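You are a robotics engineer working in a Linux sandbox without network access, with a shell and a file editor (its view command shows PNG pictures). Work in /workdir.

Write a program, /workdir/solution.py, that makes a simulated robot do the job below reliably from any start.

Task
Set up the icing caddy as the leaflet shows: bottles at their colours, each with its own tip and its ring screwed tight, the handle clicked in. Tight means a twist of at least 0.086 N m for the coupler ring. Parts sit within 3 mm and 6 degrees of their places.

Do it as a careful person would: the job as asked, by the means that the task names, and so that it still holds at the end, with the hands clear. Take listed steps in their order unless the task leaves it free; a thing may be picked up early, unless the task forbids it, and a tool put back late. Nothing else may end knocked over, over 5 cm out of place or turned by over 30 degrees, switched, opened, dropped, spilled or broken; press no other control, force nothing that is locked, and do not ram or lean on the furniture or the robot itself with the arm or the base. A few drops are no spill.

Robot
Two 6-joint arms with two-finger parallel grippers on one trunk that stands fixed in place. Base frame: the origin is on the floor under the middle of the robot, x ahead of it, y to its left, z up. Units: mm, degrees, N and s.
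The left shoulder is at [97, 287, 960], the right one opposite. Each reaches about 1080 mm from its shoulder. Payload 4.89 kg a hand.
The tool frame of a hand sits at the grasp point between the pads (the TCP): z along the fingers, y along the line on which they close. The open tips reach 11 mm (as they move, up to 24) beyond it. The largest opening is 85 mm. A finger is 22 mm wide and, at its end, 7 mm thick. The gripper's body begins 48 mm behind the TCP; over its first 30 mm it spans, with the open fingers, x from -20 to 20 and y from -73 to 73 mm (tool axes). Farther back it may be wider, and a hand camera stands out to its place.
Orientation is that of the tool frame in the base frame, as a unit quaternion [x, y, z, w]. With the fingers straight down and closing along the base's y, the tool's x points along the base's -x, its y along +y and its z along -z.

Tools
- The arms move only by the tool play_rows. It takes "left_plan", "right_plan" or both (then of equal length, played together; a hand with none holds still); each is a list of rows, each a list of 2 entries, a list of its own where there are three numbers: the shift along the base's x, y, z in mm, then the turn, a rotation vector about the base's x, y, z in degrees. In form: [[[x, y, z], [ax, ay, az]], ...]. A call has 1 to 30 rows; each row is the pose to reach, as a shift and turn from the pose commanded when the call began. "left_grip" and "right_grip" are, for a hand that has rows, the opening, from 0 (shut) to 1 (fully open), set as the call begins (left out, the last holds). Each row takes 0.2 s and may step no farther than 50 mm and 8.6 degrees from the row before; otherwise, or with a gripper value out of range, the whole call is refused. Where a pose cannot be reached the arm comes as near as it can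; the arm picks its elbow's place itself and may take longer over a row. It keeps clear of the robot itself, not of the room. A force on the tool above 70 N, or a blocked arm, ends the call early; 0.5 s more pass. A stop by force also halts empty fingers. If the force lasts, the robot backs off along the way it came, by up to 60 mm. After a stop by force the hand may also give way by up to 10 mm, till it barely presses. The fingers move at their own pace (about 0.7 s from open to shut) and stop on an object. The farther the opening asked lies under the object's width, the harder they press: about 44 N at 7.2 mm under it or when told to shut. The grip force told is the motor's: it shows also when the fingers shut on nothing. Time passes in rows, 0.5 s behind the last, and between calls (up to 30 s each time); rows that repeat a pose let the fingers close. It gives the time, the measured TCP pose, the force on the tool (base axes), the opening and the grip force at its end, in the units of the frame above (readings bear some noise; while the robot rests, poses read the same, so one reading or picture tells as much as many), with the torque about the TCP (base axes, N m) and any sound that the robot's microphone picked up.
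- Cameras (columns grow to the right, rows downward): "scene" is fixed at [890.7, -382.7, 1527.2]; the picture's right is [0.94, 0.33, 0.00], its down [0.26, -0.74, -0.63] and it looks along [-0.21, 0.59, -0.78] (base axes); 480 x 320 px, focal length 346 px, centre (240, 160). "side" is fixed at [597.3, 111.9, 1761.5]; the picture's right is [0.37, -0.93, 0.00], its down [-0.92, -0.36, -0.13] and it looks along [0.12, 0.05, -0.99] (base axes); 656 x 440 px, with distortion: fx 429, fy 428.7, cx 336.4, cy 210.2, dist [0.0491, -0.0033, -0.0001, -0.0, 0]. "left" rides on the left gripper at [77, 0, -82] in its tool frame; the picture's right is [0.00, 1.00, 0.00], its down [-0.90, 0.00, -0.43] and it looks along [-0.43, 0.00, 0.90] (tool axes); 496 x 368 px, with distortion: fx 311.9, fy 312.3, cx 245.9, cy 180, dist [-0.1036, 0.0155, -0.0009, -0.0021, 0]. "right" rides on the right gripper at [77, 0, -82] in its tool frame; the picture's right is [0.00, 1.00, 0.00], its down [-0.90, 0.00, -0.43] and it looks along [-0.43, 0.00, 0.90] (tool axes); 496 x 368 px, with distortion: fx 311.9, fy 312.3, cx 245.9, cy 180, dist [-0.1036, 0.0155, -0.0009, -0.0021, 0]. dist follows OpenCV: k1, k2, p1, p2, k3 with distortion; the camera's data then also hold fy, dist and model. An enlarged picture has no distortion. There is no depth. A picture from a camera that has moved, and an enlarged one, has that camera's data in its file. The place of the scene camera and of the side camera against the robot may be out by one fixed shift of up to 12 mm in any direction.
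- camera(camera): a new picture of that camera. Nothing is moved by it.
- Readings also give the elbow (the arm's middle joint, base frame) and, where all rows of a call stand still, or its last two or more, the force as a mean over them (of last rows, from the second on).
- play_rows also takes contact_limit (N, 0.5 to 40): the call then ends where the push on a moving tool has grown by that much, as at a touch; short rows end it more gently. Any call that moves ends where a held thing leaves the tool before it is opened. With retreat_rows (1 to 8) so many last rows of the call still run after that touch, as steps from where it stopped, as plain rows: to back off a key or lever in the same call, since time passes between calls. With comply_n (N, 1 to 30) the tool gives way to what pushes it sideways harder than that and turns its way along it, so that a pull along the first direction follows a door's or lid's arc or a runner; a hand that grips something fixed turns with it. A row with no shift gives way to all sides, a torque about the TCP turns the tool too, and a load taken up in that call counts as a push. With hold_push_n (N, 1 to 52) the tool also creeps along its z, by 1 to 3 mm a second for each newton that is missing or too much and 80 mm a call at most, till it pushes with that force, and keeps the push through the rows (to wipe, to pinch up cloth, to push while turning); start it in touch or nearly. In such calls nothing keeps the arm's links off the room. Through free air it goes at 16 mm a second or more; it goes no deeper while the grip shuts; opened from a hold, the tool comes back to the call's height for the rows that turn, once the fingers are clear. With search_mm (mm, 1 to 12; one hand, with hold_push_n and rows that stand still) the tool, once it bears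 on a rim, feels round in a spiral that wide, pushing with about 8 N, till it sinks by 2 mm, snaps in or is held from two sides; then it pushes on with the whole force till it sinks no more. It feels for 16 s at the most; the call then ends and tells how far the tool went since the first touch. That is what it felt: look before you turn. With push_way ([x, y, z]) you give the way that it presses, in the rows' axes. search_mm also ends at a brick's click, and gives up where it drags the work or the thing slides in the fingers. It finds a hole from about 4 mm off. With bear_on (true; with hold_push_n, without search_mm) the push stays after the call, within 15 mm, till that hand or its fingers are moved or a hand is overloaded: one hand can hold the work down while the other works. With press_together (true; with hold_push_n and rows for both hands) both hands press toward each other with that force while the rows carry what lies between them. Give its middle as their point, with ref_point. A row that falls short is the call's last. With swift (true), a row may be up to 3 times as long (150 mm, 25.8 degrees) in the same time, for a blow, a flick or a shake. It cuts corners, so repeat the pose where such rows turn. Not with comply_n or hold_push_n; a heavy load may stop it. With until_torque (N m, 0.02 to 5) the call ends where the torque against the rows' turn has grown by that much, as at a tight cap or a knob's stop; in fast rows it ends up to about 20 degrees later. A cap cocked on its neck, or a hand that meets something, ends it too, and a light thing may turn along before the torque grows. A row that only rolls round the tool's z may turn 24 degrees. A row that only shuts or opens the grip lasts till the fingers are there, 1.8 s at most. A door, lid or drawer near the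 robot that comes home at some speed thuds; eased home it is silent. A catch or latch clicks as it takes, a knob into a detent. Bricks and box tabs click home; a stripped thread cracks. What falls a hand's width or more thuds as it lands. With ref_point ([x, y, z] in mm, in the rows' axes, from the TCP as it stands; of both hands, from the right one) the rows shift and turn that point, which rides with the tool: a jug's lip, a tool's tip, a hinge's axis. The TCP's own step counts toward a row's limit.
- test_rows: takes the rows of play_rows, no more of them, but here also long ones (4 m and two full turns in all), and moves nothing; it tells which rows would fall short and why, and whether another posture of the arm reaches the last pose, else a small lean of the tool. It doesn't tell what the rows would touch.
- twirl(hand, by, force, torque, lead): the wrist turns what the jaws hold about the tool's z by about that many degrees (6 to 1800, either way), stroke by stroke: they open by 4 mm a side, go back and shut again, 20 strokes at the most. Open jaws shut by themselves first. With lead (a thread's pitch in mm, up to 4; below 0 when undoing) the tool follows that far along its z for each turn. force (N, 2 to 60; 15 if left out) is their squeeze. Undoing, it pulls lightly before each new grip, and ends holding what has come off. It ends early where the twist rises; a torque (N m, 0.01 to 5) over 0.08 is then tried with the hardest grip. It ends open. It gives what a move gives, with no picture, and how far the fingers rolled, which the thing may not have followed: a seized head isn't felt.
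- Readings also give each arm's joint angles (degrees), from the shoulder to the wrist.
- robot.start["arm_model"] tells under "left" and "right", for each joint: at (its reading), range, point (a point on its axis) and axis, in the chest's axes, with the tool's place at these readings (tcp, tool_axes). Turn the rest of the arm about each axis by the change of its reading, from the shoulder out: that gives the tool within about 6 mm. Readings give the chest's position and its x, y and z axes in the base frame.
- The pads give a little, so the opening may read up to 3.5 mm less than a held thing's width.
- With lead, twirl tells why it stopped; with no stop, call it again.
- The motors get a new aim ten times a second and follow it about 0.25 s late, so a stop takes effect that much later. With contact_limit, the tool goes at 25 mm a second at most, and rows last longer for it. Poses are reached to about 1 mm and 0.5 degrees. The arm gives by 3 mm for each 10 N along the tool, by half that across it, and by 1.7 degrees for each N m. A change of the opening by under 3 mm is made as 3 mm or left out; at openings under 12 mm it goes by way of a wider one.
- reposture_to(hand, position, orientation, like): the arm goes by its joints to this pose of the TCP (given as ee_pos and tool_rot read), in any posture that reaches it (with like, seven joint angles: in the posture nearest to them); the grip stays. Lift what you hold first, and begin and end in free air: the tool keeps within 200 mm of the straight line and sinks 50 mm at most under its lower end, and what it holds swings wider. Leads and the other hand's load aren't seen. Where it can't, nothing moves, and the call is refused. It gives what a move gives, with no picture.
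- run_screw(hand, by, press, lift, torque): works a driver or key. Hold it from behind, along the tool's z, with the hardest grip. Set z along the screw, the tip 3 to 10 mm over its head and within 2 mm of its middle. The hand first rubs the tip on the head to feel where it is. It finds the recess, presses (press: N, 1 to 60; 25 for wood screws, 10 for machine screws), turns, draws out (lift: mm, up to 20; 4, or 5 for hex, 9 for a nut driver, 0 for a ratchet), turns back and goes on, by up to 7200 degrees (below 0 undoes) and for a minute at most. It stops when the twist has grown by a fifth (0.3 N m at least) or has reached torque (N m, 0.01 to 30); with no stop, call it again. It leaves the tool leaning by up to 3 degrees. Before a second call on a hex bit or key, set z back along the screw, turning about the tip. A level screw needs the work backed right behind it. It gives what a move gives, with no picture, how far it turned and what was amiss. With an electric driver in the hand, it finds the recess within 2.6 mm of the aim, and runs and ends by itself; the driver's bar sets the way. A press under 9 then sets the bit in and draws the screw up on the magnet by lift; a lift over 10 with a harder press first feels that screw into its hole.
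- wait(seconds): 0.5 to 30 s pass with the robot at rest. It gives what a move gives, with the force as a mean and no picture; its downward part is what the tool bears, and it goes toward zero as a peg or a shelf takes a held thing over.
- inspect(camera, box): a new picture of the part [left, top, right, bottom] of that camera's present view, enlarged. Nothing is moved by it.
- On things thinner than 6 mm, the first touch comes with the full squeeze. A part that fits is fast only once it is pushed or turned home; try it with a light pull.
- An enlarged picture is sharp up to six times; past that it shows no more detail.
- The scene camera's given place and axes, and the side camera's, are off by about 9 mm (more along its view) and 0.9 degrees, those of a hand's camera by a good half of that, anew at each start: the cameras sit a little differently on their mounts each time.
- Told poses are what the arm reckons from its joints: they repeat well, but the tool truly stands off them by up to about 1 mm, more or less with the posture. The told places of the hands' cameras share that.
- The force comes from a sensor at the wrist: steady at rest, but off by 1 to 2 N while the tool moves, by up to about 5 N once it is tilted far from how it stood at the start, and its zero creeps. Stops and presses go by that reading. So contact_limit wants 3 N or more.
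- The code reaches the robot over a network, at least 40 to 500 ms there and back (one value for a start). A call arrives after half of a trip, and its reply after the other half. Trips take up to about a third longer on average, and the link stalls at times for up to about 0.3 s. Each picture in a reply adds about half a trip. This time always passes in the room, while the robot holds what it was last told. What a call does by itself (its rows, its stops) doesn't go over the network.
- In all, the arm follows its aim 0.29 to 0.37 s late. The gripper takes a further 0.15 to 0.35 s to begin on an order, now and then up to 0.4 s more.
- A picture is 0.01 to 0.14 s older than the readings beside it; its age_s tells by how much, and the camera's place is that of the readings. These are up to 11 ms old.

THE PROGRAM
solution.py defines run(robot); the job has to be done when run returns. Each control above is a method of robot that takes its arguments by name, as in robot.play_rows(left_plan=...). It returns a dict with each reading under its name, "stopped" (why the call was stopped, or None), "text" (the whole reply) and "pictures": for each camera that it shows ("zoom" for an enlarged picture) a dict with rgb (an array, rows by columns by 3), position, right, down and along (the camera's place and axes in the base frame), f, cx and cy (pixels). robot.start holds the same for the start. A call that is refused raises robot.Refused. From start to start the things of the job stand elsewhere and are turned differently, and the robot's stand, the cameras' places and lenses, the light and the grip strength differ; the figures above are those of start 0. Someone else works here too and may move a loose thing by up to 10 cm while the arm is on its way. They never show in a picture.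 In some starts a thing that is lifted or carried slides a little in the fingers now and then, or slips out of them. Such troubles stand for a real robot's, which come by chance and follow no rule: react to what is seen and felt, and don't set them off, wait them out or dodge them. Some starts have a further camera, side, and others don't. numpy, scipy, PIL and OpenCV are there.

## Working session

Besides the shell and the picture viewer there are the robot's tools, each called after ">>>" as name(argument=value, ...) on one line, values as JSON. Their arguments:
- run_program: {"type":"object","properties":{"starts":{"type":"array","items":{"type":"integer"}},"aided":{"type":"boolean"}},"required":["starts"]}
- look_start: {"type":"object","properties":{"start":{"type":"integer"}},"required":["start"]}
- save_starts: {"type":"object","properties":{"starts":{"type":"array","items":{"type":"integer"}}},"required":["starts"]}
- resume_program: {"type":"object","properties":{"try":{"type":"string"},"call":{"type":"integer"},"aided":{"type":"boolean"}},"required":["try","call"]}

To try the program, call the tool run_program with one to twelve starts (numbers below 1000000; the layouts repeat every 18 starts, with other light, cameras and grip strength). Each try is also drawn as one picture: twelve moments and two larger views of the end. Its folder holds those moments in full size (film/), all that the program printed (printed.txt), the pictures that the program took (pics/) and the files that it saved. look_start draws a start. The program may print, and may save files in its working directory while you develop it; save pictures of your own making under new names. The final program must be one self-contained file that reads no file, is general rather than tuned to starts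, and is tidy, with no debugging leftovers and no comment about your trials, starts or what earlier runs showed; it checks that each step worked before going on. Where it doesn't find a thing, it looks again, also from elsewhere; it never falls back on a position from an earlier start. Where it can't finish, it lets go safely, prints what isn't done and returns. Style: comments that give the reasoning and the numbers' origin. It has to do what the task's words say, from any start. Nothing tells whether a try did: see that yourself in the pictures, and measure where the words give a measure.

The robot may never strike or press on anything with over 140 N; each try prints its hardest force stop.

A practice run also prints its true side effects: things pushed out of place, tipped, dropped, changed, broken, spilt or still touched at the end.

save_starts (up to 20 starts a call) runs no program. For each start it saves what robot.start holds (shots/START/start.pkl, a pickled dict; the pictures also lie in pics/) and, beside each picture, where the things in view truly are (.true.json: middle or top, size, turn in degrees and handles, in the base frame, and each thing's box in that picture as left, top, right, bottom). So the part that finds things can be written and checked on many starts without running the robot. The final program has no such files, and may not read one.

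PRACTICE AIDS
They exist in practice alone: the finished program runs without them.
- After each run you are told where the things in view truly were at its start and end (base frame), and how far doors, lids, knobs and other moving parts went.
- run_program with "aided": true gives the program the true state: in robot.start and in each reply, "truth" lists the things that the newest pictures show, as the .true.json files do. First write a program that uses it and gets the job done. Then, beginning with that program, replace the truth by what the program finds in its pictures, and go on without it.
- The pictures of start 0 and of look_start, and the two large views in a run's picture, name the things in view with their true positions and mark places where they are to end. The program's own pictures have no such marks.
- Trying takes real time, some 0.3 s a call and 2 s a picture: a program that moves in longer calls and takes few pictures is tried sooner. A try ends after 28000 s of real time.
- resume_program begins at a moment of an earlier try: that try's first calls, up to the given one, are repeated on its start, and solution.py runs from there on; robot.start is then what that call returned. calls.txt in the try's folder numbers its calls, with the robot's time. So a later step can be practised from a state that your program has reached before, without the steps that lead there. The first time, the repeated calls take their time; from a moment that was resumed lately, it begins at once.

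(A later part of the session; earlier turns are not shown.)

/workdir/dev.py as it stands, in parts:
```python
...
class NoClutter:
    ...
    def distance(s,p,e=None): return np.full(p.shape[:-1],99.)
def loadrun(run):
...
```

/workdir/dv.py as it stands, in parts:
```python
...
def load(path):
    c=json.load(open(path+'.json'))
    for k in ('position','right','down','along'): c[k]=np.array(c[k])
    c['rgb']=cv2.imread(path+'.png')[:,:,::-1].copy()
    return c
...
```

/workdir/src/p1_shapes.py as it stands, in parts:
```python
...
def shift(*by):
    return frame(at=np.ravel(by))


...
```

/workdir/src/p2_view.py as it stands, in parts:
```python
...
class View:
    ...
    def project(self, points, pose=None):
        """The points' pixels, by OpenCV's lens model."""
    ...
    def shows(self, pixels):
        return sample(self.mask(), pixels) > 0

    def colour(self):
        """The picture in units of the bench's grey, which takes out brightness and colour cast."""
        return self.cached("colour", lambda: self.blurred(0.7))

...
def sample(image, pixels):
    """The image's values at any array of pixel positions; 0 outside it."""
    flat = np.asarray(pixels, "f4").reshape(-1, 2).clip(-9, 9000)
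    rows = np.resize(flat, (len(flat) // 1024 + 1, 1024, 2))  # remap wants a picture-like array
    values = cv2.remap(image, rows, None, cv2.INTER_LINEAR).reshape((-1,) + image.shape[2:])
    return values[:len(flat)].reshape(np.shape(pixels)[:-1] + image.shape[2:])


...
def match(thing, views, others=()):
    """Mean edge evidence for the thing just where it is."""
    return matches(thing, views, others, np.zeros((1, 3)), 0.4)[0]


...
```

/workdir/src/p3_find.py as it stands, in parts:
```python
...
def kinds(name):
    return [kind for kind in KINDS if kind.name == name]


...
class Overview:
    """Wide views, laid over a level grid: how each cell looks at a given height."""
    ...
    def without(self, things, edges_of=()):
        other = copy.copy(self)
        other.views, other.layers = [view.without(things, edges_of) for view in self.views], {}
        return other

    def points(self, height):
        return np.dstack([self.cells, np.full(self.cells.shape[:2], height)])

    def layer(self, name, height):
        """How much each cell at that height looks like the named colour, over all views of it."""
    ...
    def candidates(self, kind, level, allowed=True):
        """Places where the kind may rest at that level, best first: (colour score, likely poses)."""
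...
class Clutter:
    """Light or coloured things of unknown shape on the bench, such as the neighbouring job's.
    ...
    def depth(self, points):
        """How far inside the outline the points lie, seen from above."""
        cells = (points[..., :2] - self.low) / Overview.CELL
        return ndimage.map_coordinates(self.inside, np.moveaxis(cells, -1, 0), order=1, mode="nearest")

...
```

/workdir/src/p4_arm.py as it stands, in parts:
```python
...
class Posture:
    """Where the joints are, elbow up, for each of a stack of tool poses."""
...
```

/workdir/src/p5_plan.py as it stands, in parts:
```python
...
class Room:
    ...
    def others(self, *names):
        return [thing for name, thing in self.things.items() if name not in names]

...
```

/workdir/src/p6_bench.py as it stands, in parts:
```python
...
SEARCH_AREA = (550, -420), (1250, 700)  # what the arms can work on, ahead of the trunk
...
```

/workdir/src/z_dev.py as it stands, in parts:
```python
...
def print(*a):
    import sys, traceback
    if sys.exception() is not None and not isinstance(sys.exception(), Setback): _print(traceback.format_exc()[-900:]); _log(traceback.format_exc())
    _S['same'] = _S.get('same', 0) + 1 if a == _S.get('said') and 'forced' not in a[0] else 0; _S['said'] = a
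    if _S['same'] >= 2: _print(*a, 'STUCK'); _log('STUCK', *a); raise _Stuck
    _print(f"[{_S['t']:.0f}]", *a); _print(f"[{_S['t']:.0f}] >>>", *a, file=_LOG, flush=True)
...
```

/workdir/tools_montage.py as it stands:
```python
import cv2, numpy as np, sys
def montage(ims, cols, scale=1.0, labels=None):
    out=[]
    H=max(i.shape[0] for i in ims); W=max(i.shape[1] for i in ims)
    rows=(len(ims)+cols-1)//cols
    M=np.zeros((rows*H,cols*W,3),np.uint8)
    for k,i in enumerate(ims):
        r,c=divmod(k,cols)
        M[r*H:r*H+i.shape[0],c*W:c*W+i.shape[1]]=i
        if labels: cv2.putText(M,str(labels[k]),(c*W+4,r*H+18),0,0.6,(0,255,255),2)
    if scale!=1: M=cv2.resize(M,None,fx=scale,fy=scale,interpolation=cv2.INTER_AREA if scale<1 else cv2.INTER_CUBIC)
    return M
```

View /workdir/v/a.png

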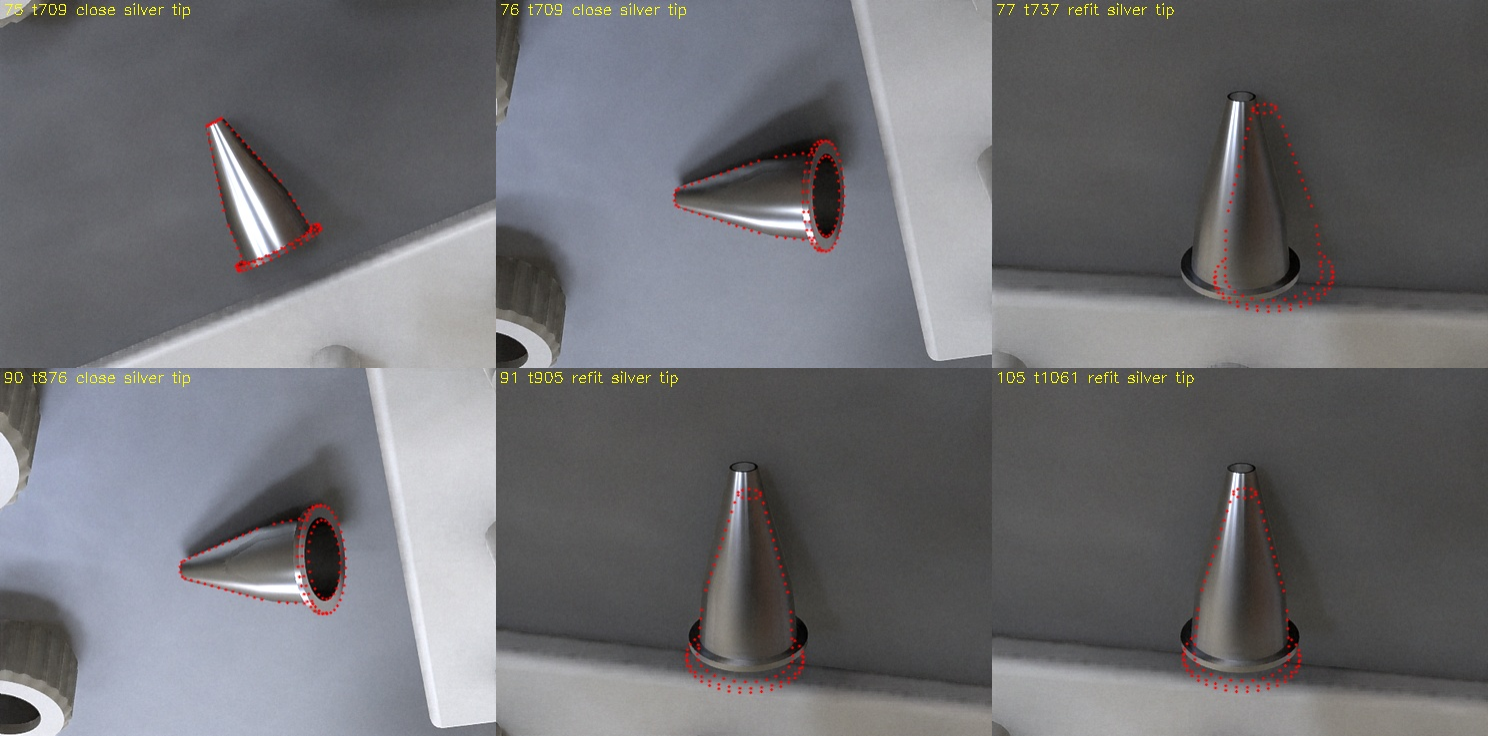

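```bash
cd /workdir && grep -H "TAKE.*right" runs/02[2-9]*/log.txt | cut -c1-170; cat > t_clut.py <<'EOF'
from dev import *
ims=[]
for run in sys.argv[1:]:
    V,job=loadrun(run); b=job.bench; W=V[:9]
    b.things=dict(next(v for v in V[9:] if 'handle' in v.things).things)
    ov=Overview(W,(500,-620),(1300,700)); o=ov.without(b.others())
    lay=o.layer('clutter',b.level)
    pts=ov.points(b.level); cnt=sum(v.shows(v.project(pts)).astype(float) for v in W)
    rgb=sum(sample(v.colour(),v.project(pts))*v.shows(v.project(pts))[...,None] for v in W)/np.maximum(cnt,1)[...,None]
    c=Clutter(Overview(W,*SEARCH_AREA).without(b.others()),b.level); dep=c.depth(pts)
    im=np.clip(rgb*95,0,255).astype(np.uint8)[...,::-1].copy()
    cv2.drawContours(im,cv2.findContours((dep>0).astype(np.uint8),cv2.RETR_LIST,cv2.CHAIN_APPROX_NONE)[0],-1,(0,0,255),1)
    ims.append(cv2.resize(im[::-1,::-1],None,fx=2.2,fy=2.2))
cv2.imwrite('v/a.png',montage(ims,2))
EOF
python t_clut.py 029_start307 025_start199 029_start314 026_start213
```

```text
runs/025_start199/log.txt:[374] TAKE gold tip right cost 34.1 open 32 lean 40 yaw 165 -> lean 40 yaw 90 [758.  -84.  739.6]
runs/029_start307/log.txt:[586] TAKE gold tip right cost 31.6 open 32 lean 40 yaw 60 -> lean 40 yaw 15 [758.  -84.  739.4]
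runs/029_start314/log.txt:[1304] TAKE black tip right cost 47.3 open 48 lean 9 yaw 17 -> lean 20 yaw 125 [769.7  -8.3 752.5]
```

View /workdir/v/a.png

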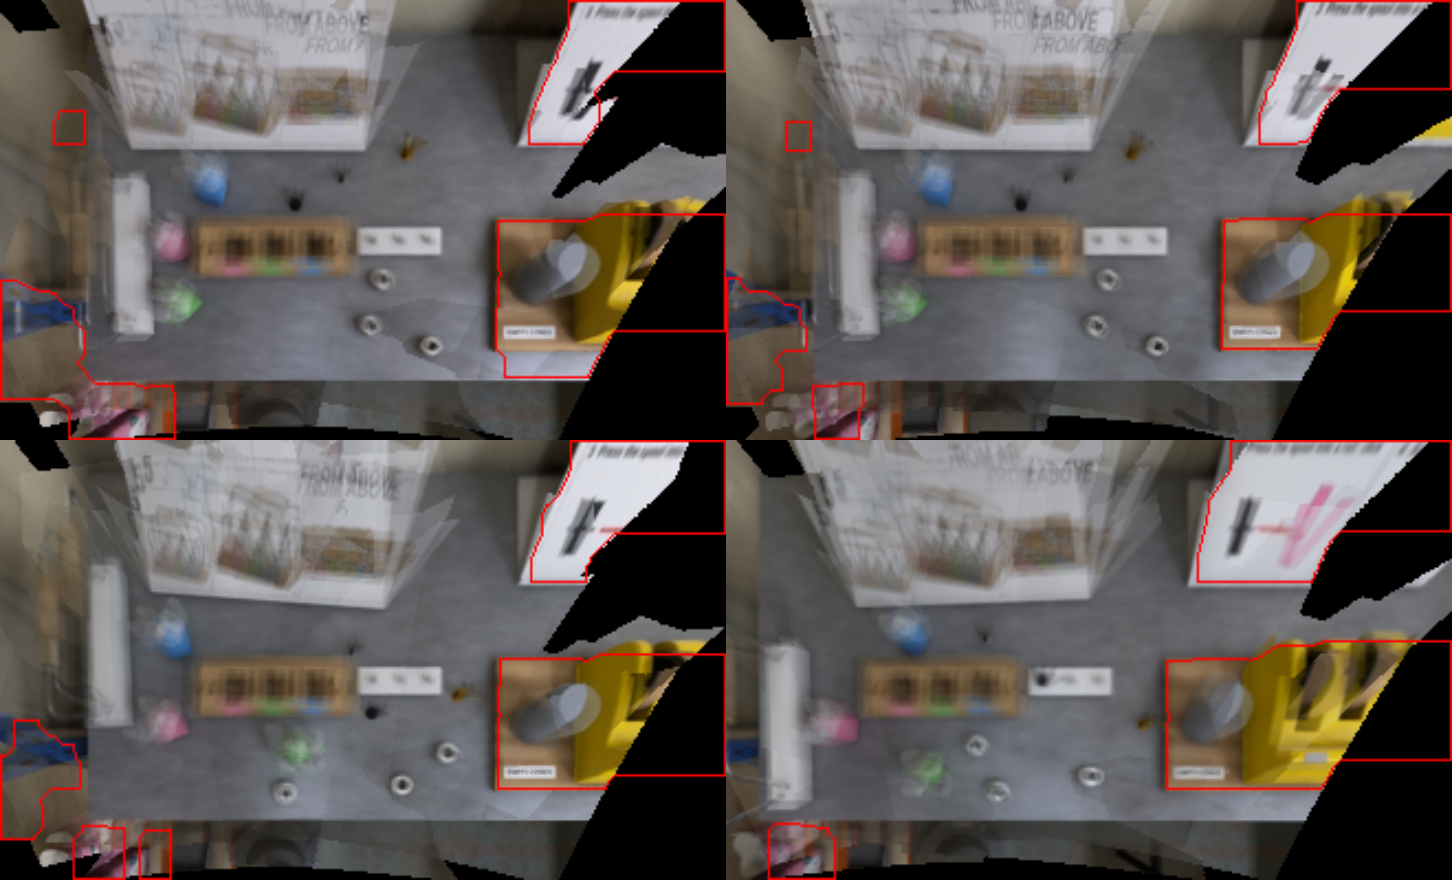

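```bash
cd /workdir && python - <<'EOF'
from dev import *
import json
np.set_printoptions(precision=0,suppress=True,linewidth=220)
V,job=loadrun('029_start307'); b=job.bench
v=[v for v in V if not v.side_ok][-1]; print(v.t, v.tool[:3,3])
tool=shift(0,0,-65)@v.tool; P=Posture(job.right,tool[None]); print(P.balls[0])
W=[v for v in V if 455<v.t<520 and v.dist is not None][:9]; print([round(w.t) for w in W])
b.things=dict(v.things); c=Clutter(Overview(W,*SEARCH_AREA).without(b.others()),b.level)
print(c.distance(P.balls[0])-55, c.depth(P.balls[0]))
seen={}
for f in glob.glob('shots/*/pics/*.true.json'):
    s=int(f.split('/')[1])
    if s%18!=1: continue
    d=json.load(open(f)); d=d if isinstance(d,list) else d.get('things',d)
    for t in d: seen[t['name']+str(np.round(np.array(t.get('centre',t.get('middle',[0,0,0])))/20))]=t
for k,t in seen.items():
    if not any(w in k for w in ('icing','ring','jar','syrup')): print({a:b for a,b in t.items() if a in('name','centre','size','yaw')})
EOF
```

```text
592.2 [1010.  -53.  833.]
[[ 933. -187.  954.]
 [ 955. -185.  965.]
 [ 844. -197.  910.]
 [ 842. -182.  910.]
 [ 860. -342.  910.]
 [ 783. -339.  928.]
 [ 707. -347.  947.]
 [ 594. -360.  975.]
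 [ 480. -373. 1003.]]
[456, 459, 462, 466, 469, 476, 483]
[47. 70.  4. 18.  7. 16.  5. 30. 81.] [-41. -62. -11. -26. -14. -17.   1. -16. -60.]
{'name': 'caddy handle', 'centre': [824.0, 447.0, 819.0], 'size': [236.0, 22.0, 151.0], 'yaw': 2.0}
{'name': 'handle rest', 'centre': [824.0, 447.0, 757.0], 'size': [50.0, 270.0, 34.0], 'yaw': -88.0}
{'name': 'nozzle stand', 'centre': [856.0, -25.0, 751.0], 'size': [150.0, 48.0, 22.0], 'yaw': -90.0}
{'name': 'tape spool', 'centre': [808.0, -372.0, 825.0], 'size': [80.0, 80.0, 43.0], 'yaw': 155.0}
{'name': 'empty core', 'centre': [808.0, -372.0, 824.0], 'size': [83.0, 83.0, 24.0], 'yaw': 108.0}
{'name': 'lid', 'centre': [419.0, 661.0, 1115.0], 'size': [100.0, 100.0, 25.0], 'yaw': 9.0}
{'name': 'wide tape dispenser', 'centre': [776.0, -389.0, 797.0], 'size': [387.0, 236.0, 113.0], 'yaw': -90.0}
```

```bash
cd /workdir && cat slips.py; python - <<'EOF'
import glob,re
n=0
for f in sorted(glob.glob('runs/*/log.txt')):
    takes=0; out=[]; cur=None; forced=False; t0=0
    for l in open(f):
        m=re.match(r'\[(\d+)\] TAKE (\w+ ?\w*?) (left|right)',l)
        if m: takes+=1; cur=m[2]; forced=False; t0=int(m[1])
        if 'FORCED' in l: forced=True
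        if ('held thing left' in l or 'slipped out' in l) and '>>>' in l and not forced: out.append(f'{cur}#{takes}')
    if takes: n+=1
    if out: print(f[5:-8],takes,out)
print(n)
EOF
```

```text
import sys,glob,re
for pat in sys.argv[1:]:
  for f in sorted(glob.glob(f'runs/{pat}*/log.txt')):
    take=None; out=[]
    for l in open(f):
        m=re.match(r'\[(\d+)\] TAKE (\w+ ?\w*) (left|right).*lean (\d+) yaw \S+ ->',l)
        if m: take=(int(m.group(1)),m.group(2),m.group(4)); tg=None
        m=re.match(r'\[(\d+)\]   refit (\w+ ?\w*) d',l)
        if m and take and m.group(2)==take[1] and tg is None: tg=int(m.group(1))
        if 'left the tool' in l or 'slipped' in l:
            t=int(re.match(r'\[(\d+)\]',l).group(1)); p=re.search(r'[lr] \[([^\]]*)\]',l)
            if 'left the tool' in l and p: out.append(f"{take[1]} +{t-(tg or take[0])}s at {[round(float(x)) for x in p.group(1).split()]}")
    if out: print(f.split('/')[1],'; '.join(out))
017_start1 15 ['gold tip#10']
017_start3 8 ['gold tip#6']
018_start2 10 ['green ring#10']
019_start11 13 ['gold tip#6', 'pink ring#9', 'pink ring#10']
019_start14 11 ['green ring#9']
019_start2 9 ['gold tip#7', 'gold tip#9']
019_start3 12 ['pink ring#9']
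020_start48 3 ['green bottle#3']
020_start50 15 ['silver tip#9', 'silver tip#10', 'silver tip#14', 'silver tip#15']
022_start62 21 ['gold tip#9', 'gold tip#10']
023_start85 19 ['gold tip#5', 'silver tip#8', 'pink ring#15']
024_start77 14 ['pink bottle#2']
024_start80 17 ['gold tip#8', 'gold tip#11']
024_start81 4 ['blue bottle#1']
025_start203 11 ['green bottle#3']
025_start205 11 ['pink bottle#2']
029_start209 11 ['black tip#6']
029_start315 20 ['black tip#10']
029_start328 19 ['green ring#17']
67
```

```bash
cd /workdir && for s in 209 314; do echo == $s; grep -E "TAKE|>>>|FORCED|LOST|tumble|in hand.*tip" runs/029_start$s/log.txt | sed -n '/tip/,$p' | cut -c1-190 | head -42; done
```

```text
== 209
[734] TAKE black tip left cost 5.8 open 32 lean 12 yaw 15 -> lean 12 yaw -15 [835.  133.4 832.9]
[754] >>> Setback: the left arm was stopped: stopped in row 5 (left hand): the held thing left the tool; the commanded pose is now the measured one.
[890] TAKE silver tip left cost 6.5 open 32 lean 20 yaw 15 -> lean 20 yaw -15 [836.9 265.5 832.7]
[909] FORCED DROP silver tip [794.5  29.9 849.2]
[912] >>> Setback: forced drop.
[1155]   tumble blue ring seed [854. -12. 756.] -> [862.5 -21.5 740.8] tilt 4 score 0.19 #133 TRUE [758.0, -128.0, 748.0] 0
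[1177]   tumble blue ring seed [854. -64. 756.] -> [862.9 -71.7 740.9] tilt 6 score 0.20 #135 TRUE [758.0, -128.0, 748.0] 0
[1202]   tumble blue ring seed [835. 133. 835.] -> [828.1 114.6 849. ] tilt 122 score 0.11 #137 TRUE [717.0, 82.0, 748.0] 0
[1227]   tumble blue ring [836.8 265.5 834.3] nothing
[1252]   tumble blue ring [835.6 200.4 834.8] nothing
[1275]   tumble blue ring seed [854.  36. 756.] -> [862.1  30.1 742.2] tilt 13 score 0.17 #139 TRUE [717.0, 82.0, 748.0] 0
[1298]   tumble blue ring seed [778. 448. 836.] -> [798.4 433.1 826. ] tilt 129 score 0.07 #141 TRUE [717.0, 82.0, 748.0] 0
[1334]   tumble silver tip seed [ 758. -168.  764.] -> [ 749.4 -153.6  739.3] tilt 103 score 0.10 #143 TRUE [720.0, -68.0, 756.0] 147
[1353]   tumble silver tip seed [754. 516. 772.] -> [758.2 513.2 754.9] tilt 87 score 0.14 #145 TRUE [720.0, -68.0, 756.0] 147
[1376]   tumble silver tip seed [835. 133. 850.] -> [819.1 143.5 864.5] tilt 136 score 0.13 #147 TRUE [720.0, -68.0, 756.0] 147
[1402]   tumble silver tip seed [837. 265. 850.] -> [828.9 269.9 835.2] tilt 113 score 0.12 #149 TRUE [720.0, -68.0, 756.0] 147
[1428]   tumble silver tip seed [836. 200. 850.] -> [826.4 201.6 834.7] tilt 100 score 0.12 #151 TRUE [720.0, -68.0, 756.0] 147
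[1444]   tumble silver tip seed [1082.  -48.  804.] -> [1088.2  -40.8  825.1] tilt 153 score 0.26 #153 TRUE [720.0, -68.0, 756.0] 147
[1461]   tumble silver tip seed [854. 516. 772.] -> [845.1 502.  774. ] tilt 97 score 0.16 #155 TRUE [720.0, -68.0, 756.0] 147
[1478]   tumble silver tip seed [802. 456. 860.] -> [819.5 451.2 876.9] tilt 141 score 0.16 #157 TRUE [720.0, -68.0, 756.0] 147
[1497]   tumble silver tip seed [814. 480. 828.] -> [809.6 473.6 812. ] tilt 92 score 0.23 #159 TRUE [720.0, -68.0, 756.0] 147
[1497] LOST silver tip [([720.0, -68.0, 756.0], 147)]
[1497] LOST blue ring [([717.0, 82.0, 748.0], 0), ([719.0, -68.0, 748.0], 0), ([758.0, -128.0, 748.0], 0)]
[1497] TAKE gold tip left cost 5.7 open 32 lean 20 yaw -15 -> lean 20 yaw -14 [835.6 200.4 833.3]
[1523] FORCED DROP gold tip [911.7  -2.8 878.9]
[1527] >>> Setback: forced drop.
[1734]   tumble blue ring seed [846.  44. 772.] -> [864.9  24.2 753.4] tilt 125 score 0.16 #191 TRUE [717.0, 82.0, 748.0] 0
[1757]   tumble blue ring seed [854. -60. 756.] -> [862.9 -72.  740.8] tilt 5 score 0.21 #193 TRUE [758.0, -128.0, 748.0] 0
[1782]   tumble blue ring seed [835. 133. 835.] -> [830.6 116.  851.2] tilt 126 score 0.11 #195 TRUE [717.0, 82.0, 748.0] 0
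[1808]   tumble blue ring [836.7 265.4 834.4] nothing
[1832]   tumble blue ring [835.6 200.4 834.9] nothing
[1854]   tumble blue ring seed [854. -12. 756.] -> [863.1 -21.3 741.2] tilt 7 score 0.18 #197 TRUE [758.0, -128.0, 748.0] 0
[1873]   tumble blue ring seed [774. 448. 836.] -> [779.5 437.5 821.3] tilt 109 score 0.05 #199 TRUE [717.0, 82.0, 748.0] 0
[1903]   tumble silver tip seed [ 774. -164.  764.] -> [ 771.2 -144.2  742.1] tilt 107 score 0.14 #201 TRUE [720.0, -68.0, 756.0] 147
[1923]   tumble silver tip seed [758. 520. 772.] -> [757.5 513.  755.1] tilt 87 score 0.15 #203 TRUE [720.0, -68.0, 756.0] 147
[1946]   tumble silver tip seed [835. 133. 850.] -> [819.4 143.4 863.4] tilt 139 score 0.12 #205 TRUE [720.0, -68.0, 756.0] 147
[1972]   tumble silver tip seed [837. 265. 850.] -> [828.7 270.1 835.4] tilt 112 score 0.12 #207 TRUE [720.0, -68.0, 756.0] 147
[1998]   tumble silver tip seed [836. 200. 850.] -> [827.4 200.7 834.3] tilt 91 score 0.13 #209 TRUE [720.0, -68.0, 756.0] 147
[2020]   tumble silver tip seed [834. 520. 772.] -> [814.5 498.6 779.6] tilt 115 score 0.15 #211 TRUE [720.0, -68.0, 756.0] 147
[2037]   tumble silver tip seed [770. 460. 828.] -> [789.9 470.3 836.8] tilt 54 score 0.14 #213 TRUE [720.0, -68.0, 756.0] 147
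[2065]   tumble silver tip seed [730. -96. 756.] -> [720.3 -77.1 740.5] tilt 153 score 0.21 #215 TRUE [720.0, -68.0, 756.0] 147
[2089]   tumble silver tip seed [842.  52. 780.] -> [846.5  45.  762.6] tilt 98 score 0.16 #217 TRUE [720.0, -68.0, 756.0] 147
== 314
[507] TAKE black tip left cost 6.0 open 32 lean 12 yaw 30 -> lean 12 yaw -14 [835.6 133.8 835.7]
[531] FORCED DROP black tip [799.9  30.9 844.1]
[535] >>> Setback: forced drop.
[676] TAKE silver tip left cost 6.3 open 32 lean 6 yaw 0 -> lean 6 yaw -0 [837.3 265.8 835.2]
[699] FORCED DROP silver tip [909.7  55.  845.2]
[703] >>> Setback: forced drop.
[853] TAKE gold tip left cost 6.1 open 32 lean 20 yaw -75 -> lean 20 yaw -16 [836.  198.9 835.2]
[874] FORCED DROP gold tip [829.2 -40.5 860.1]
[878] >>> Setback: forced drop.
[1053] TAKE gold tip left cost 14.7 open 32 lean 49 yaw 16 -> lean 50 yaw -106 [836.1 199.  835.1]
[1086]   in hand gold tip d [-0.  0.  0.] turn [0. 0. 0.] m 0.18->0.18 w 16.4 g 18.7 #104 TRUE d [-0.2  0.1 -1.1] tilt 1 (believed 0)
[1105] TAKE silver tip left cost 32.2 open 28 lean 24 yaw -69 -> lean 61 yaw -135 [753.9 -24.1 745.1]
[1132] >>> Setback: the fingers didn't close on the silver tip.
[1304] TAKE black tip right cost 47.3 open 48 lean 9 yaw 17 -> lean 20 yaw 125 [769.7  -8.3 752.5]
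[1331]   in hand black tip d [-0.  0.  0.] turn [-0. -0.  0.] m 0.56->0.56 w 35.1 g 23.3 #126 TRUE d [0.1 1.1 1.2] tilt 103 (believed 102)
[1521] TAKE black tip left cost 11.0 open 32 lean 52 yaw -139 -> lean 50 yaw 16 [836.5 133.3 835.4]
[1551]   in hand black tip d [-0. -0.  0.] turn [ 0. -0.  0.] m 0.52->0.52 w 15.6 g 18.2 #147 TRUE d [ 1.  -0.7  1.5] tilt 2 (believed 0)
[1570] >>> Setback: no hand can get at the silver tip.
[1683] >>> Setback: no hand can get at the silver tip.
```

```bash
cd /workdir && grep -E "TAKE|>>>|FORCED|LOST|in hand.*tip|^\[[0-9]+\]       caddy \[" runs/029_start209/log.txt | sed -n '/^\[2[0-9][0-9][0-9]\]/,$p' | sed -E 's/caddy \[.*handle \[[^]]*\];//' | cut -c1-230 | head -22; echo; grep -E "^\[1(1[0-3]|5[67]).\]" runs/029_start314/log.txt | grep -v "caddy:0" | sed -E 's/caddy \[.*handle \[[^]]*\];//' | cut -c1-230 | tail -14; grep -E "FORCED|TAKE|>>>|LOST" runs/029_start328/log.txt | tail -16 | cut -c1-200
```

```text
[2089]        pink ring [716.  83. 748.]; green ring [ 758. -127.  748.]; black tip [889. 217. 747.] tilt 102; gold tip [897. -82. 748.] tilt 99
[2089] LOST silver tip [([720.0, -68.0, 756.0], 147)]
[2089] LOST blue ring [([717.0, 82.0, 748.0], 0), ([719.0, -68.0, 748.0], 0), ([758.0, -128.0, 748.0], 0)]
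[2089] TAKE gold tip left cost 42.8 open 48 lean 24 yaw 12 -> lean 20 yaw 37 [757.9 -35.9 750.8]
[2124]   in hand gold tip d [ 0.  0. -0.] turn [ 0.  0. -0.] m 0.48->0.48 w 34.7 g 31.8 #220 TRUE d [-0.5 -0.2 -0.7] tilt 102 (believed 100)
[2534]        pink ring [716.  82. 748.]; green ring [ 757. -128.  748.]; black tip [888. 217. 747.] tilt 102; gold tip [745. -23. 748.] tilt 99; silver tip [719. -68. 755.] tilt 147
[2534] LOST blue ring [([717.0, 82.0, 748.0], 0), ([719.0, -68.0, 748.0], 0), ([758.0, -128.0, 748.0], 0)]
[2534] TAKE gold tip left cost 10.2 open 32 lean 59 yaw 130 -> lean 40 yaw -14 [835.5 200.4 833.5]
[2567]   in hand gold tip d [1.6 0.  1.9] turn [ 0. -0.  0.] m 0.05->0.36 w 15.5 g 17.1 #266 TRUE d [-2.2  0.   0.3] tilt 0 (believed 0)
[2583] TAKE silver tip left cost 222.5 open 30 lean 20 yaw -167 -> lean 24 yaw 0 [718.4   4.  750.7]
[2617]   in hand silver tip d [0. 0. 0.] turn [-0.  0. -0.] m 0.18->0.18 w 21.7 g 25.9 #272 TRUE d [-0.6  2.6 -0.4] tilt 108 (believed 105)
[2963]        pink ring [716.  83. 748.]; green ring [721. -71. 748.]; blue ring [ 758. -127.  748.]; black tip [888. 217. 747.] tilt 102
[2963] LOST silver tip [([703.0, 6.0, 747.0], 105)]
[2963] >>> Setback: no hand can get at the black tip.
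[3295]        pink ring [716.  82. 748.]; green ring [721. -71. 748.]; blue ring [ 758. -127.  748.]; black tip [888. 217. 747.] tilt 102
[3295] LOST silver tip [([703.0, 6.0, 747.0], 105)]
[3295] >>> Setback: no hand can get at the black tip.
[3499]        pink ring [721. -71. 748.]; green ring [716.  82. 748.]; blue ring [ 757. -127.  748.]; black tip [888. 217. 747.] tilt 102; silver tip [1094.  -34.  784.] tilt 123
[3499] >>> Setback: no hand can get at the silver tip.
[3872]        pink ring [716.  82. 748.]; green ring [721. -71. 748.]; blue ring [ 757. -128.  748.]; black tip [888. 217. 747.] tilt 102
[3872] LOST silver tip [([703.0, 6.0, 747.0], 105)]
[3872] >>> Setback: no hand can get at the black tip.

[1101]     l [831.  181.7 860.4] F [ 0.9 -1.3  0.6] Tz 0.26 w 16.4 g 18.9 | touch 
[1101]   lowered -1.1
[1105]   refit caddy d [-0.   0.1  0. ] turn [ 0.  0. -0.] m 0.56 #107
[1105]   refit gold tip d [-0.3  0.2  0. ] turn [ 0.  0. -0.] m 0.50 #108
[1105] TAKE silver tip left cost 32.2 open 28 lean 24 yaw -69 -> lean 61 yaw -135 [753.9 -24.1 745.1]
[1119]   refit silver tip d [-0.  -0.1  0. ] turn [-0.  -0.  -0.8] m 0.52 #109
[1132] >>> Setback: the fingers didn't close on the silver tip.
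[1566]     l [817.6 129.4 862.6] F [ 1.9 -0.9 -1.1] Tz 0.22 w 15.6 g 18.5 | touch 
[1566]   lowered 0.4
[1570]   refit black tip d [0.7 0.1 0. ] turn [ 0.  0. -0.] m 0.60 #149
[1570] >>> Setback: no hand can get at the silver tip.
[2122] TAKE green ring left cost 5.8 open 52 lean 6 yaw -30 -> lean 6 yaw -31 [835.2 248.4 826.9]
[2149] FORCED DROP green ring [670.1 -11.2 926.5]
[2153] >>> Setback: forced drop.
[2281] >>> Setback: no hand can get at the green ring.
[2533] LOST blue ring [([737.0, 204.0, 748.0], 180), ([836.0, 316.0, 830.0], 0), ([-334.0, -547.0, 8.0], 0)]
[2533] TAKE green ring left cost 24.0 open 48 lean 25 yaw -0 -> lean 65 yaw -135 [648.  278.  756.5]
[2564] >>> Setback: the left arm was stopped: stopped in row 5 (left hand): the held thing left the tool; the commanded pose is now the measured one.
[2809] LOST blue ring [([704.0, 215.0, 748.0], 180), ([836.0, 316.0, 830.0], 0), ([-334.0, -547.0, 8.0], 0)]
[2809] TAKE green ring left cost 25.4 open 48 lean 40 yaw -0 -> lean 50 yaw 45 [720.  -34.  756.5]
[3120] LOST blue ring [([714.0, -38.0, 757.0], 90), ([836.0, 316.0, 830.0], 0), ([-334.0, -547.0, 8.0], 0)]
[3120] TAKE green ring left cost 8.3 open 52 lean 60 yaw -134 -> lean 30 yaw -1 [835.  247.7 826.4]
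[3373] >>> The ring on the green bottle is tight, at 0.19 N m.
[3373] >>> Setback: the blue ring isn't in sight.
[3628] LOST blue ring [([836.0, 250.0, 830.0], 0), ([836.0, 316.0, 830.0], 0), ([-334.0, -547.0, 8.0], 0)]
[3628] >>> Setback: the blue ring isn't in sight.
[3876] LOST blue ring [([836.0, 250.0, 830.0], 0), ([836.0, 316.0, 830.0], 0), ([-334.0, -547.0, 8.0], 0)]
```

```bash
cd /workdir && cat tips.py; python tips.py 22 | cut -c1-200 | tail -60
```

```text
import glob,re,sys
for f in sorted(glob.glob('runs/0*/log.txt')):
    if int(f[5:8])<int(sys.argv[1]): continue
    L=open(f).read().split('\n')
    for i,l in enumerate(L):
        m=re.match(r'\[(\d+)\] TAKE (\w+) tip (\w+) cost (\S+) open (\d+) lean (\d+) yaw \S+ -> lean (\d+) yaw \S+ \[(.*)\]',l)
        if not m or (m.group(6)==m.group(7) and m.group(5) in('32','26') and int(m.group(6))<45): continue
        out=[]
        for k in L[i+1:]:
            if 'TAKE' in k or 'survey' in k: break
            if '>>>' in k: out.append('slip' if 'left the tool' in k else k.split('Setback:')[-1][:30])
            if 'in hand' in k: out.append('w'+k.split(' w ')[1].split()[0])
            if 'lowered' in k: out.append('low'+k.split()[-1])
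        print(f[5:16],m.group(2),'open',m.group(5),m.group(6),'->',m.group(7),'z',m.group(8).split()[-1],' '.join(out))
022_start62 gold open 30 0 -> 0 z 750.7 slip
022_start62 gold open 32 59 -> 40 z 833.2  forced drop.
022_start62 gold open 30 0 -> 0 z 750.7 w22.0 low-0.0
022_start62 gold open 32 59 -> 40 z 833.6 w16.0 low-0.1
022_start62 black open 48 3 -> 12 z 750.6 w35.2 low-0.1
022_start62 black open 32 52 -> 50 z 833.5  forced drop.
022_start62 black open 30 0 -> 0 z 750.6 w22.0 low-0.0
022_start62 black open 32 52 -> 50 z 833.2 w16.4 low0.4  no hand can get at the green 
022_start66 gold open 30 45 -> 36 z 750.7 w22.0 low0.2
022_start66 gold open 32 59 -> 40 z 833.7 w16.1 low-0.0
023_start72 black open 42 24 -> 24 z 751.5 w21.6 low-0.3
023_start72 black open 32 52 -> 50 z 834. w16.0 low0.0
023_start74 gold open 30 24 -> 24 z 750.7 w21.6 low0.2
023_start74 gold open 32 59 -> 40 z 833.2 w16.0 low0.0
023_start85 silver open 32 43 -> 62 z 740.2  the fingers didn't close on t
023_start85 silver open 32 43 -> 62 z 740.2  the fingers didn't close on t
023_start85 silver open 32 43 -> 62 z 740.2 slip
023_start85 silver open 32 43 -> 62 z 740.2  the fingers didn't close on t
023_start85 silver open 32 43 -> 62 z 740.2 w16.0 low-0.7
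023_start85 gold open 48 24 -> 20 z 751.4 w34.8 low-1.0
023_start85 gold open 32 59 -> 40 z 834. w16.5 low0.4
023_start89 black open 30 0 -> 0 z 751.3 w21.6 low-0.3
023_start89 black open 32 52 -> 50 z 834.2 w15.7 low-0.6
024_start10 silver open 28 24 -> 61 z 742.6 w17.3 low-0.0
024_start77 silver open 28 24 -> 61 z 743.6 w17.6 low-0.6
024_start77 gold open 48 20 -> 24 z 751. w34.4 low2.2
024_start77 gold open 32 59 -> 40 z 833.6 w15.6 low1.1
024_start78 black open 30 0 -> 0 z 750.7 w22.0 low-0.1
024_start78 black open 32 52 -> 50 z 833.6 w15.8 low0.2
024_start79 gold open 48 12 -> 12 z 751.8 w34.4 low0.6
024_start79 gold open 32 59 -> 40 z 834.1 w16.1 low-0.1
024_start80 black open 32 52 -> 50 z 833.9 w16.1 low0.8
024_start80 gold open 30 0 -> 0 z 751. w21.6 low-0.1
024_start80 gold open 32 59 -> 40 z 833.7  forced drop.
024_start80 gold open 28 16 -> 64 z 743.6 slip
024_start80 gold open 32 49 -> 50 z 833.6 w16.1 low0.4
029_start20 gold open 48 24 -> 20 z 750.8 w34.7 low0.1
029_start20 gold open 32 59 -> 40 z 833.5 w15.5 low0.1
029_start20 silver open 30 20 -> 24 z 750.7 w21.7 low-1.5
029_start30 silver open 42 12 -> 12 z 750.5 w21.8 low-5.5
029_start31 gold open 32 49 -> 50 z 835.1 w16.4 low-1.1
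029_start31 silver open 28 24 -> 61 z 745.1  the fingers didn't close on t
029_start31 black open 48 9 -> 20 z 752.5 w35.1 low0.4
029_start31 black open 32 52 -> 50 z 835.4 w15.6 low0.4  no hand can get at the silver
029_start31 black open 42 0 -> 0 z 750.6 slip
029_start31 black open 42 36 -> 36 z 750.6 w21.1 low-0.0
029_start31 black open 32 52 -> 50 z 833.4 w15.5 low0.2
029_start31 silver open 28 24 -> 61 z 743.3  the fingers didn't close on t
029_start31 silver open 28 24 -> 61 z 743.3  the fingers didn't close on t
029_start31 silver open 28 24 -> 61 z 743.3 
029_start32 black open 30 0 -> 0 z 750.8 w21.6 low0.0
029_start32 black open 32 52 -> 50 z 833.5 w15.7 low-0.4
029_start32 gold open 48 4 -> 20 z 750.8 w34.3 low0.2
029_start32 gold open 32 59 -> 40 z 833.5 w16.5 low0.3
```

```bash
cd /workdir && sed -n '/^\[2617\]/,/^\[2963\] >>>/p' runs/029_start209/log.txt | grep -E "silver" | cut -c1-600 | sed -E 's/.*(silver tip:.*)/\1/' | head -14; grep -E "survey [0-9]|       caddy \[" runs/029_start314/log.txt | sed -E 's/caddy \[.*blue ring \[[^]]*\];//' | cut -c1-200 | tail -8; python - <<'EOF'
from dev import *
V,job=loadrun('029_start209'); b=job.bench
W=[v for v in V if 2625<v.t<2760 and v.dist is not None][:9]; print([round(w.t) for w in W], len(V))
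last=[v for v in V if v.t<2963][-1]
b.things={n:t for n,t in last.things.items() if n!='silver tip'}
ov=Overview(W,*SEARCH_AREA); c=Clutter(ov.without([t for t in b.others() if 'tip' not in t.name]),b.level)
print('clutter depth',c.depth(np.array([[703,6,745.]])))
o=ov.without(b.others()); k=kinds('silver tip')[0]
print([(round(float(s),2),p[0][:2,3]) for s,p in o.candidates(k,b.level)[:10]])
ims=[]
for v in W:
    u=v.project(np.array([703,6,747.]))
    if v.shows(u):
        u=u.astype(int); im=np.clip(v.rgb/v.eye.grey*95,0,255).astype(np.uint8)[:,:,::-1]; im=cv2.copyMakeBorder(im,60,60,60,60,0)
        ims.append(cv2.resize(im[u[1]:u[1]+120,u[0]:u[0]+120],None,fx=3,fy=3))
cv2.imwrite('v/a.png',montage(ims,3))
EOF
```

```text
[2617]   in hand silver tip d [0. 0. 0.] turn [-0.  0. -0.] m 0.18->0.18 w 21.7 g 25.9 #272 TRUE d [-0.6  2.6 -0.4] tilt 108 (believed 105)
[2765]   close silver tip [702.4   6.6 746.4] tilt 105 edges 0.41 colour 0.52
[2774]   close silver tip [ 880.4 -192.4  746.4] tilt 105 edges 0.17 colour 0.55
[2784]   close silver tip [586.5 -43.9 746.4] tilt 105 edges 0.17 colour 0.57
[2794]   close silver tip [610.8 166.5 746.4] tilt 105 edges 0.10 colour 1.00
[2814]   tumble silver tip seed [ 774. -164.  764.] -> [ 764.8 -142.   746.1] tilt 115 score 0.12 #294 TRUE [703.0, 6.0, 747.0] 105
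[2837]   tumble silver tip seed [ 742. -164.  764.] -> [ 745.9 -147.1  741.8] tilt 105 score 0.19 #296 TRUE [703.0, 6.0, 747.0] 105
[2862]   tumble silver tip seed [835. 133. 850.] -> [826.1 111.9 830.2] tilt 117 score 0.11 #298 TRUE [703.0, 6.0, 747.0] 105
[2888]   tumble silver tip seed [837. 265. 850.] -> [828.9 270.  835.3] tilt 114 score 0.13 #300 TRUE [703.0, 6.0, 747.0] 105
[2910]   tumble silver tip seed [754. 516. 772.] -> [768.1 514.3 754.6] tilt 99 score 0.15 #302 TRUE [703.0, 6.0, 747.0] 105
[2928]   tumble silver tip seed [858. 516. 772.] -> [848.6 502.  773.8] tilt 81 score 0.16 #304 TRUE [703.0, 6.0, 747.0] 105
[2946]   tumble silver tip seed [818. 520. 772.] -> [802.6 502.1 776.3] tilt 112 score 0.15 #306 TRUE [703.0, 6.0, 747.0] 105
[2963]   tumble silver tip seed [902. 516. 772.] -> [893.6 496.9 777.8] tilt 103 score 0.17 #308 TRUE [703.0, 6.0, 747.0] 105
silver tip:0.09/0.07/0.04
[1273] survey 6 level 741.3 wall 581 mount [-2.7  1.1 -6.8] cpu 291
[1273]        black tip [902. -37. 749.] tilt 102; silver tip [1036. -109.  748.] tilt 105
[1521] survey 7 level 741.3 wall 581 mount [-2.7  1.1 -6.8] cpu 329
[1521]        black tip [758. -21. 749.] tilt 102; silver tip [1036. -109.  748.] tilt 105
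[1683] survey 8 level 741.3 wall 581 mount [-2.7  1.1 -6.8] cpu 359
[1683]        silver tip [1036. -109.  748.] tilt 105
[1800] survey 9 level 741.3 wall 581 mount [-2.7  1.1 -6.8] cpu 390
[1800]        silver tip [1036. -109.  748.] tilt 105
[2639, 2643, 2647, 2650, 2653, 2656, 2659, 2666, 2673] 400
clutter depth [-210.]
[(0.63, array([702.,  16.])), (0.53, array([1038., -240.])), (0.5, array([1026., -236.])), (0.47, array([1022., -276.])), (0.46, array([1022., -256.])), (0.44, array([1134., -352.])), (0.44, array([ 894., -192.])), (0.43, array([ 722., -184.])), (0.42, array([ 878., -188.])), (0.42, array([1022., -316.]))]
```

View /workdir/v/a.png

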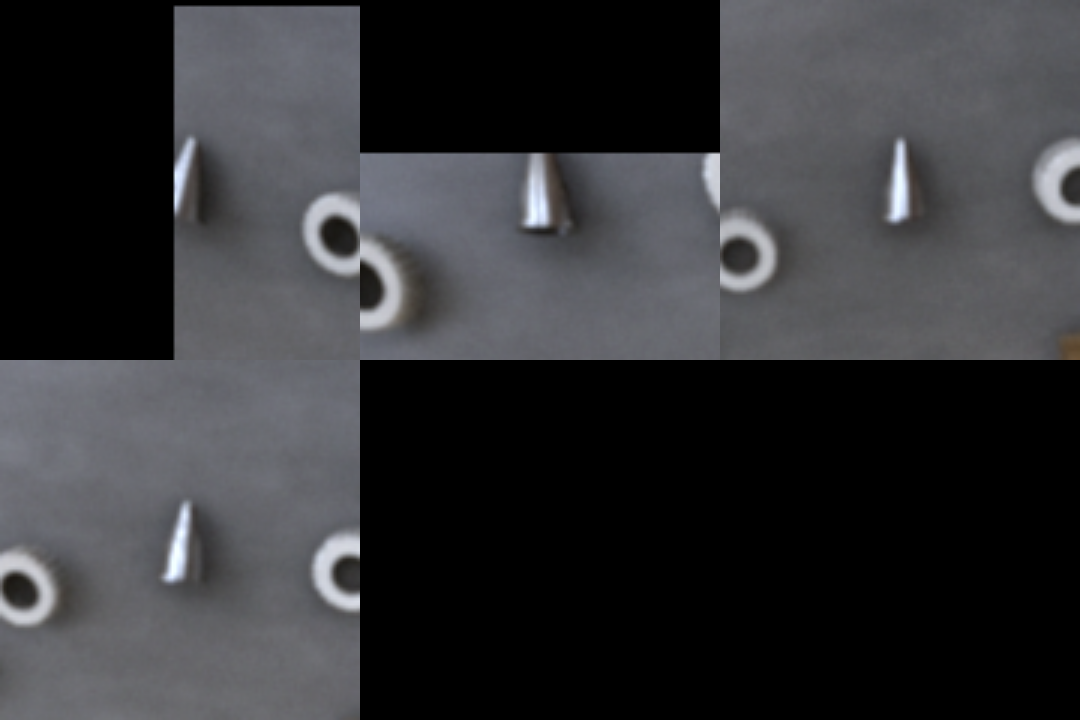

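```bash
cd /workdir && python - <<'EOF'
import glob,re,numpy as np,collections
S=collections.defaultdict(list)
for f in sorted(glob.glob('runs/02*/log.txt')):
    for l in open(f):
        m=re.search(r'close (\w+) tip \[(.*?)\] tilt (\d+) edges (\S+) colour (\S+)',l)
        if m: S[m[1]].append((float(m[4]),float(m[5]),int(m[3]),f[5:-8],l[:7]))
for k,v in S.items():
    s=np.array([e*np.sqrt(c) for e,c,*_ in v])
    print(k,np.histogram(s,[-1,.1,.15,.2,.225,.25,.275,.3,.325,.35,.4,1])[0])
    for x,y in zip(v,s):
        if .2<y<.33: print('    ',round(y,2),x)
EOF
```

```text
black [ 23  22   3   1   0   0   2   2   0   0 142]
     0.2 (0.34, 0.36, 0, '020_start45', '[414]  ')
     0.3 (0.44, 0.47, 102, '029_start314', '[823]  ')
     0.31 (0.45, 0.48, 102, '029_start314', '[997]  ')
     0.3 (0.43, 0.48, 102, '029_start314', '[1251] ')
     0.29 (0.43, 0.46, 102, '029_start314', '[1471] ')
gold [ 13  19   5   2   0   0   0   0   0   1 152]
     0.22 (0.22, 0.98, 99, '022_start66', '[654]  ')
     0.21 (0.21, 0.98, 99, '022_start66', '[662]  ')
silver [ 31  49  11   3   4   3   8   6   5  22 105]
     0.32 (0.41, 0.61, 105, '020_start45', '[1086] ')
     0.24 (0.26, 0.86, 105, '020_start50', '[547]  ')
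     0.33 (0.46, 0.5, 105, '020_start50', '[1182] ')
     0.32 (0.39, 0.69, 105, '020_start50', '[1330] ')
     0.32 (0.39, 0.67, 105, '020_start50', '[1488] ')
     0.24 (0.29, 0.69, 105, '020_start50', '[1916] ')
     0.25 (0.3, 0.67, 105, '020_start50', '[2065] ')
     0.24 (0.3, 0.66, 105, '020_start50', '[2220] ')
     0.3 (0.4, 0.56, 105, '023_start85', '[622]  ')
     0.32 (0.42, 0.57, 105, '023_start85', '[775]  ')
     0.3 (0.4, 0.58, 105, '023_start85', '[936]  ')
     0.31 (0.41, 0.59, 105, '023_start85', '[1091] ')
     0.3 (0.41, 0.52, 105, '029_start209', '[2765] ')
     0.28 (0.4, 0.48, 105, '029_start209', '[3092] ')
     0.2 (0.23, 0.79, 105, '029_start209', '[3120] ')
     0.29 (0.41, 0.49, 105, '029_start209', '[3431] ')
     0.27 (0.39, 0.48, 105, '029_start209', '[3638] ')
     0.28 (0.41, 0.47, 105, '029_start209', '[4015] ')
     0.22 (0.24, 0.85, 105, '029_start209', '[4043] ')
     0.28 (0.41, 0.47, 105, '029_start209', '[4324] ')
     0.28 (0.4, 0.48, 105, '029_start209', '[4697] ')
     0.25 (0.39, 0.42, 105, '029_start209', '[5050] ')
     0.28 (0.41, 0.46, 105, '029_start209', '[5226] ')
     0.21 (0.23, 0.85, 105, '029_start209', '[5587] ')
     0.27 (0.4, 0.45, 105, '029_start209', '[5913] ')
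```

```bash
cd /workdir && cat mkclose.py t_close.py; ls data | grep close | tr '\n' ' '
```

```text
# collects close-look pairs of all aided runs into data/close_<run>.pkl
from dev import *
import re,os
for run in sorted(glob.glob('runs/0*')):
    tag=run.split('/')[1]; out=f'data/close_{tag}.pkl'
    if os.path.exists(out) or not os.path.exists(run+'/dev.pkl') or int(tag[:3])<17: continue
    d=pickle.load(open(run+'/dev.pkl','rb')); L=[]; seen=set()
    for l in open(run+'/log.txt'):
        m=re.match(r'\[(\d+)\]\s+close (\w+ \w+) ',l)
        if m and (m.group(1),m.group(2)) not in seen:
            seen.add((m.group(1),m.group(2))); t=int(m.group(1)); name=m.group(2)
            vs=[v for v in d['views'] if 'dist' not in v['pic'] and v['t']<=t+0.5 and v['opening']>80 and name in v['things']][-2:]
            if len(vs)==2 and vs[-1]['truth'] and np.allclose(vs[0]['things'][name],vs[1]['things'][name]): L.append((t,name,vs))
    pickle.dump((L,d['eyes'],d['level']),open(out,'wb')); print(tag,len(L),end='; ')
from dev import *
import collections
def identify0(name,seed,close,things,level):
    others=list(things.values()); base=np.r_[seed.middle[:2],level]
    levels=(0,RACK_TOP) if things['rack'].distance(base[None])[0]<12 else (0,)
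    fits=[]
    for kind in kinds(name):
        poses=[shift(base+l*Z)@s for l in levels for s in kind.stances]
        edges,thing=settle(kind,poses,close,others,span=14,tries=6)
        fits.append((edges*np.sqrt(colour_agreement(kind,thing,close,others,('busy','calm'))),thing))
    return apart(fits)[0]
def evaluate(identify,pat='*',sel=lambda tag,name,tr:True,show=True):
    R=collections.defaultdict(list); t0=time.time(); bad=[]
    for tag,name,seed,V,things,level,tr in close_cases(pat):
        if not sel(tag,name,tr): continue
        s,th=identify(name,seed,V,things,level)
        key=('ring' if 'ring' in name else name, None if tr is None else tr['tilt']>45)
        e=0 if tr is None else np.linalg.norm((th.middle-tr['centre'])[:2]); da=0
        if tr is not None:
            da=abs(th.tilt-tr['tilt'])
        R[key].append((s,e,da))
        if tr is not None and (e>2 or da>8 or s<0.3): bad.append(f'{tag} {name} s{s:.2f} e{e:.1f} a{da:.0f}')
    for k in sorted(R,key=str):
        a=np.array(R[k]); print(k,len(a),'score',np.percentile(a[:,0],[0,10,50,100]),'err',np.percentile(a[:,1],[50,90,100]),'ang',np.percentile(a[:,2],[50,100]))
    print(round(time.time()-t0),'s;',len(bad),'bad',bad[:6] if show else '')
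SEL=lambda tag,name,tr: 'tip' in name and (tr is None or tr['tilt']>45 or hash(tag)%3==0 or 'silver' in name)
if __name__=='__main__':
    evaluate(identify0,sel=SEL)
close_017_start0.pkl close_017_start1.pkl close_017_start2.pkl close_017_start3.pkl close_017_start4.pkl close_017_start6.pkl close_018_start0.pkl close_018_start1.pkl close_018_start2.pkl close_018_start3.pkl close_018_start4.pkl close_018_start6.pkl close_019_start10.pkl close_019_start11.pkl close_019_start13.pkl close_019_start14.pkl close_019_start2.pkl close_019_start3.pkl close_019_start7.pkl 
```

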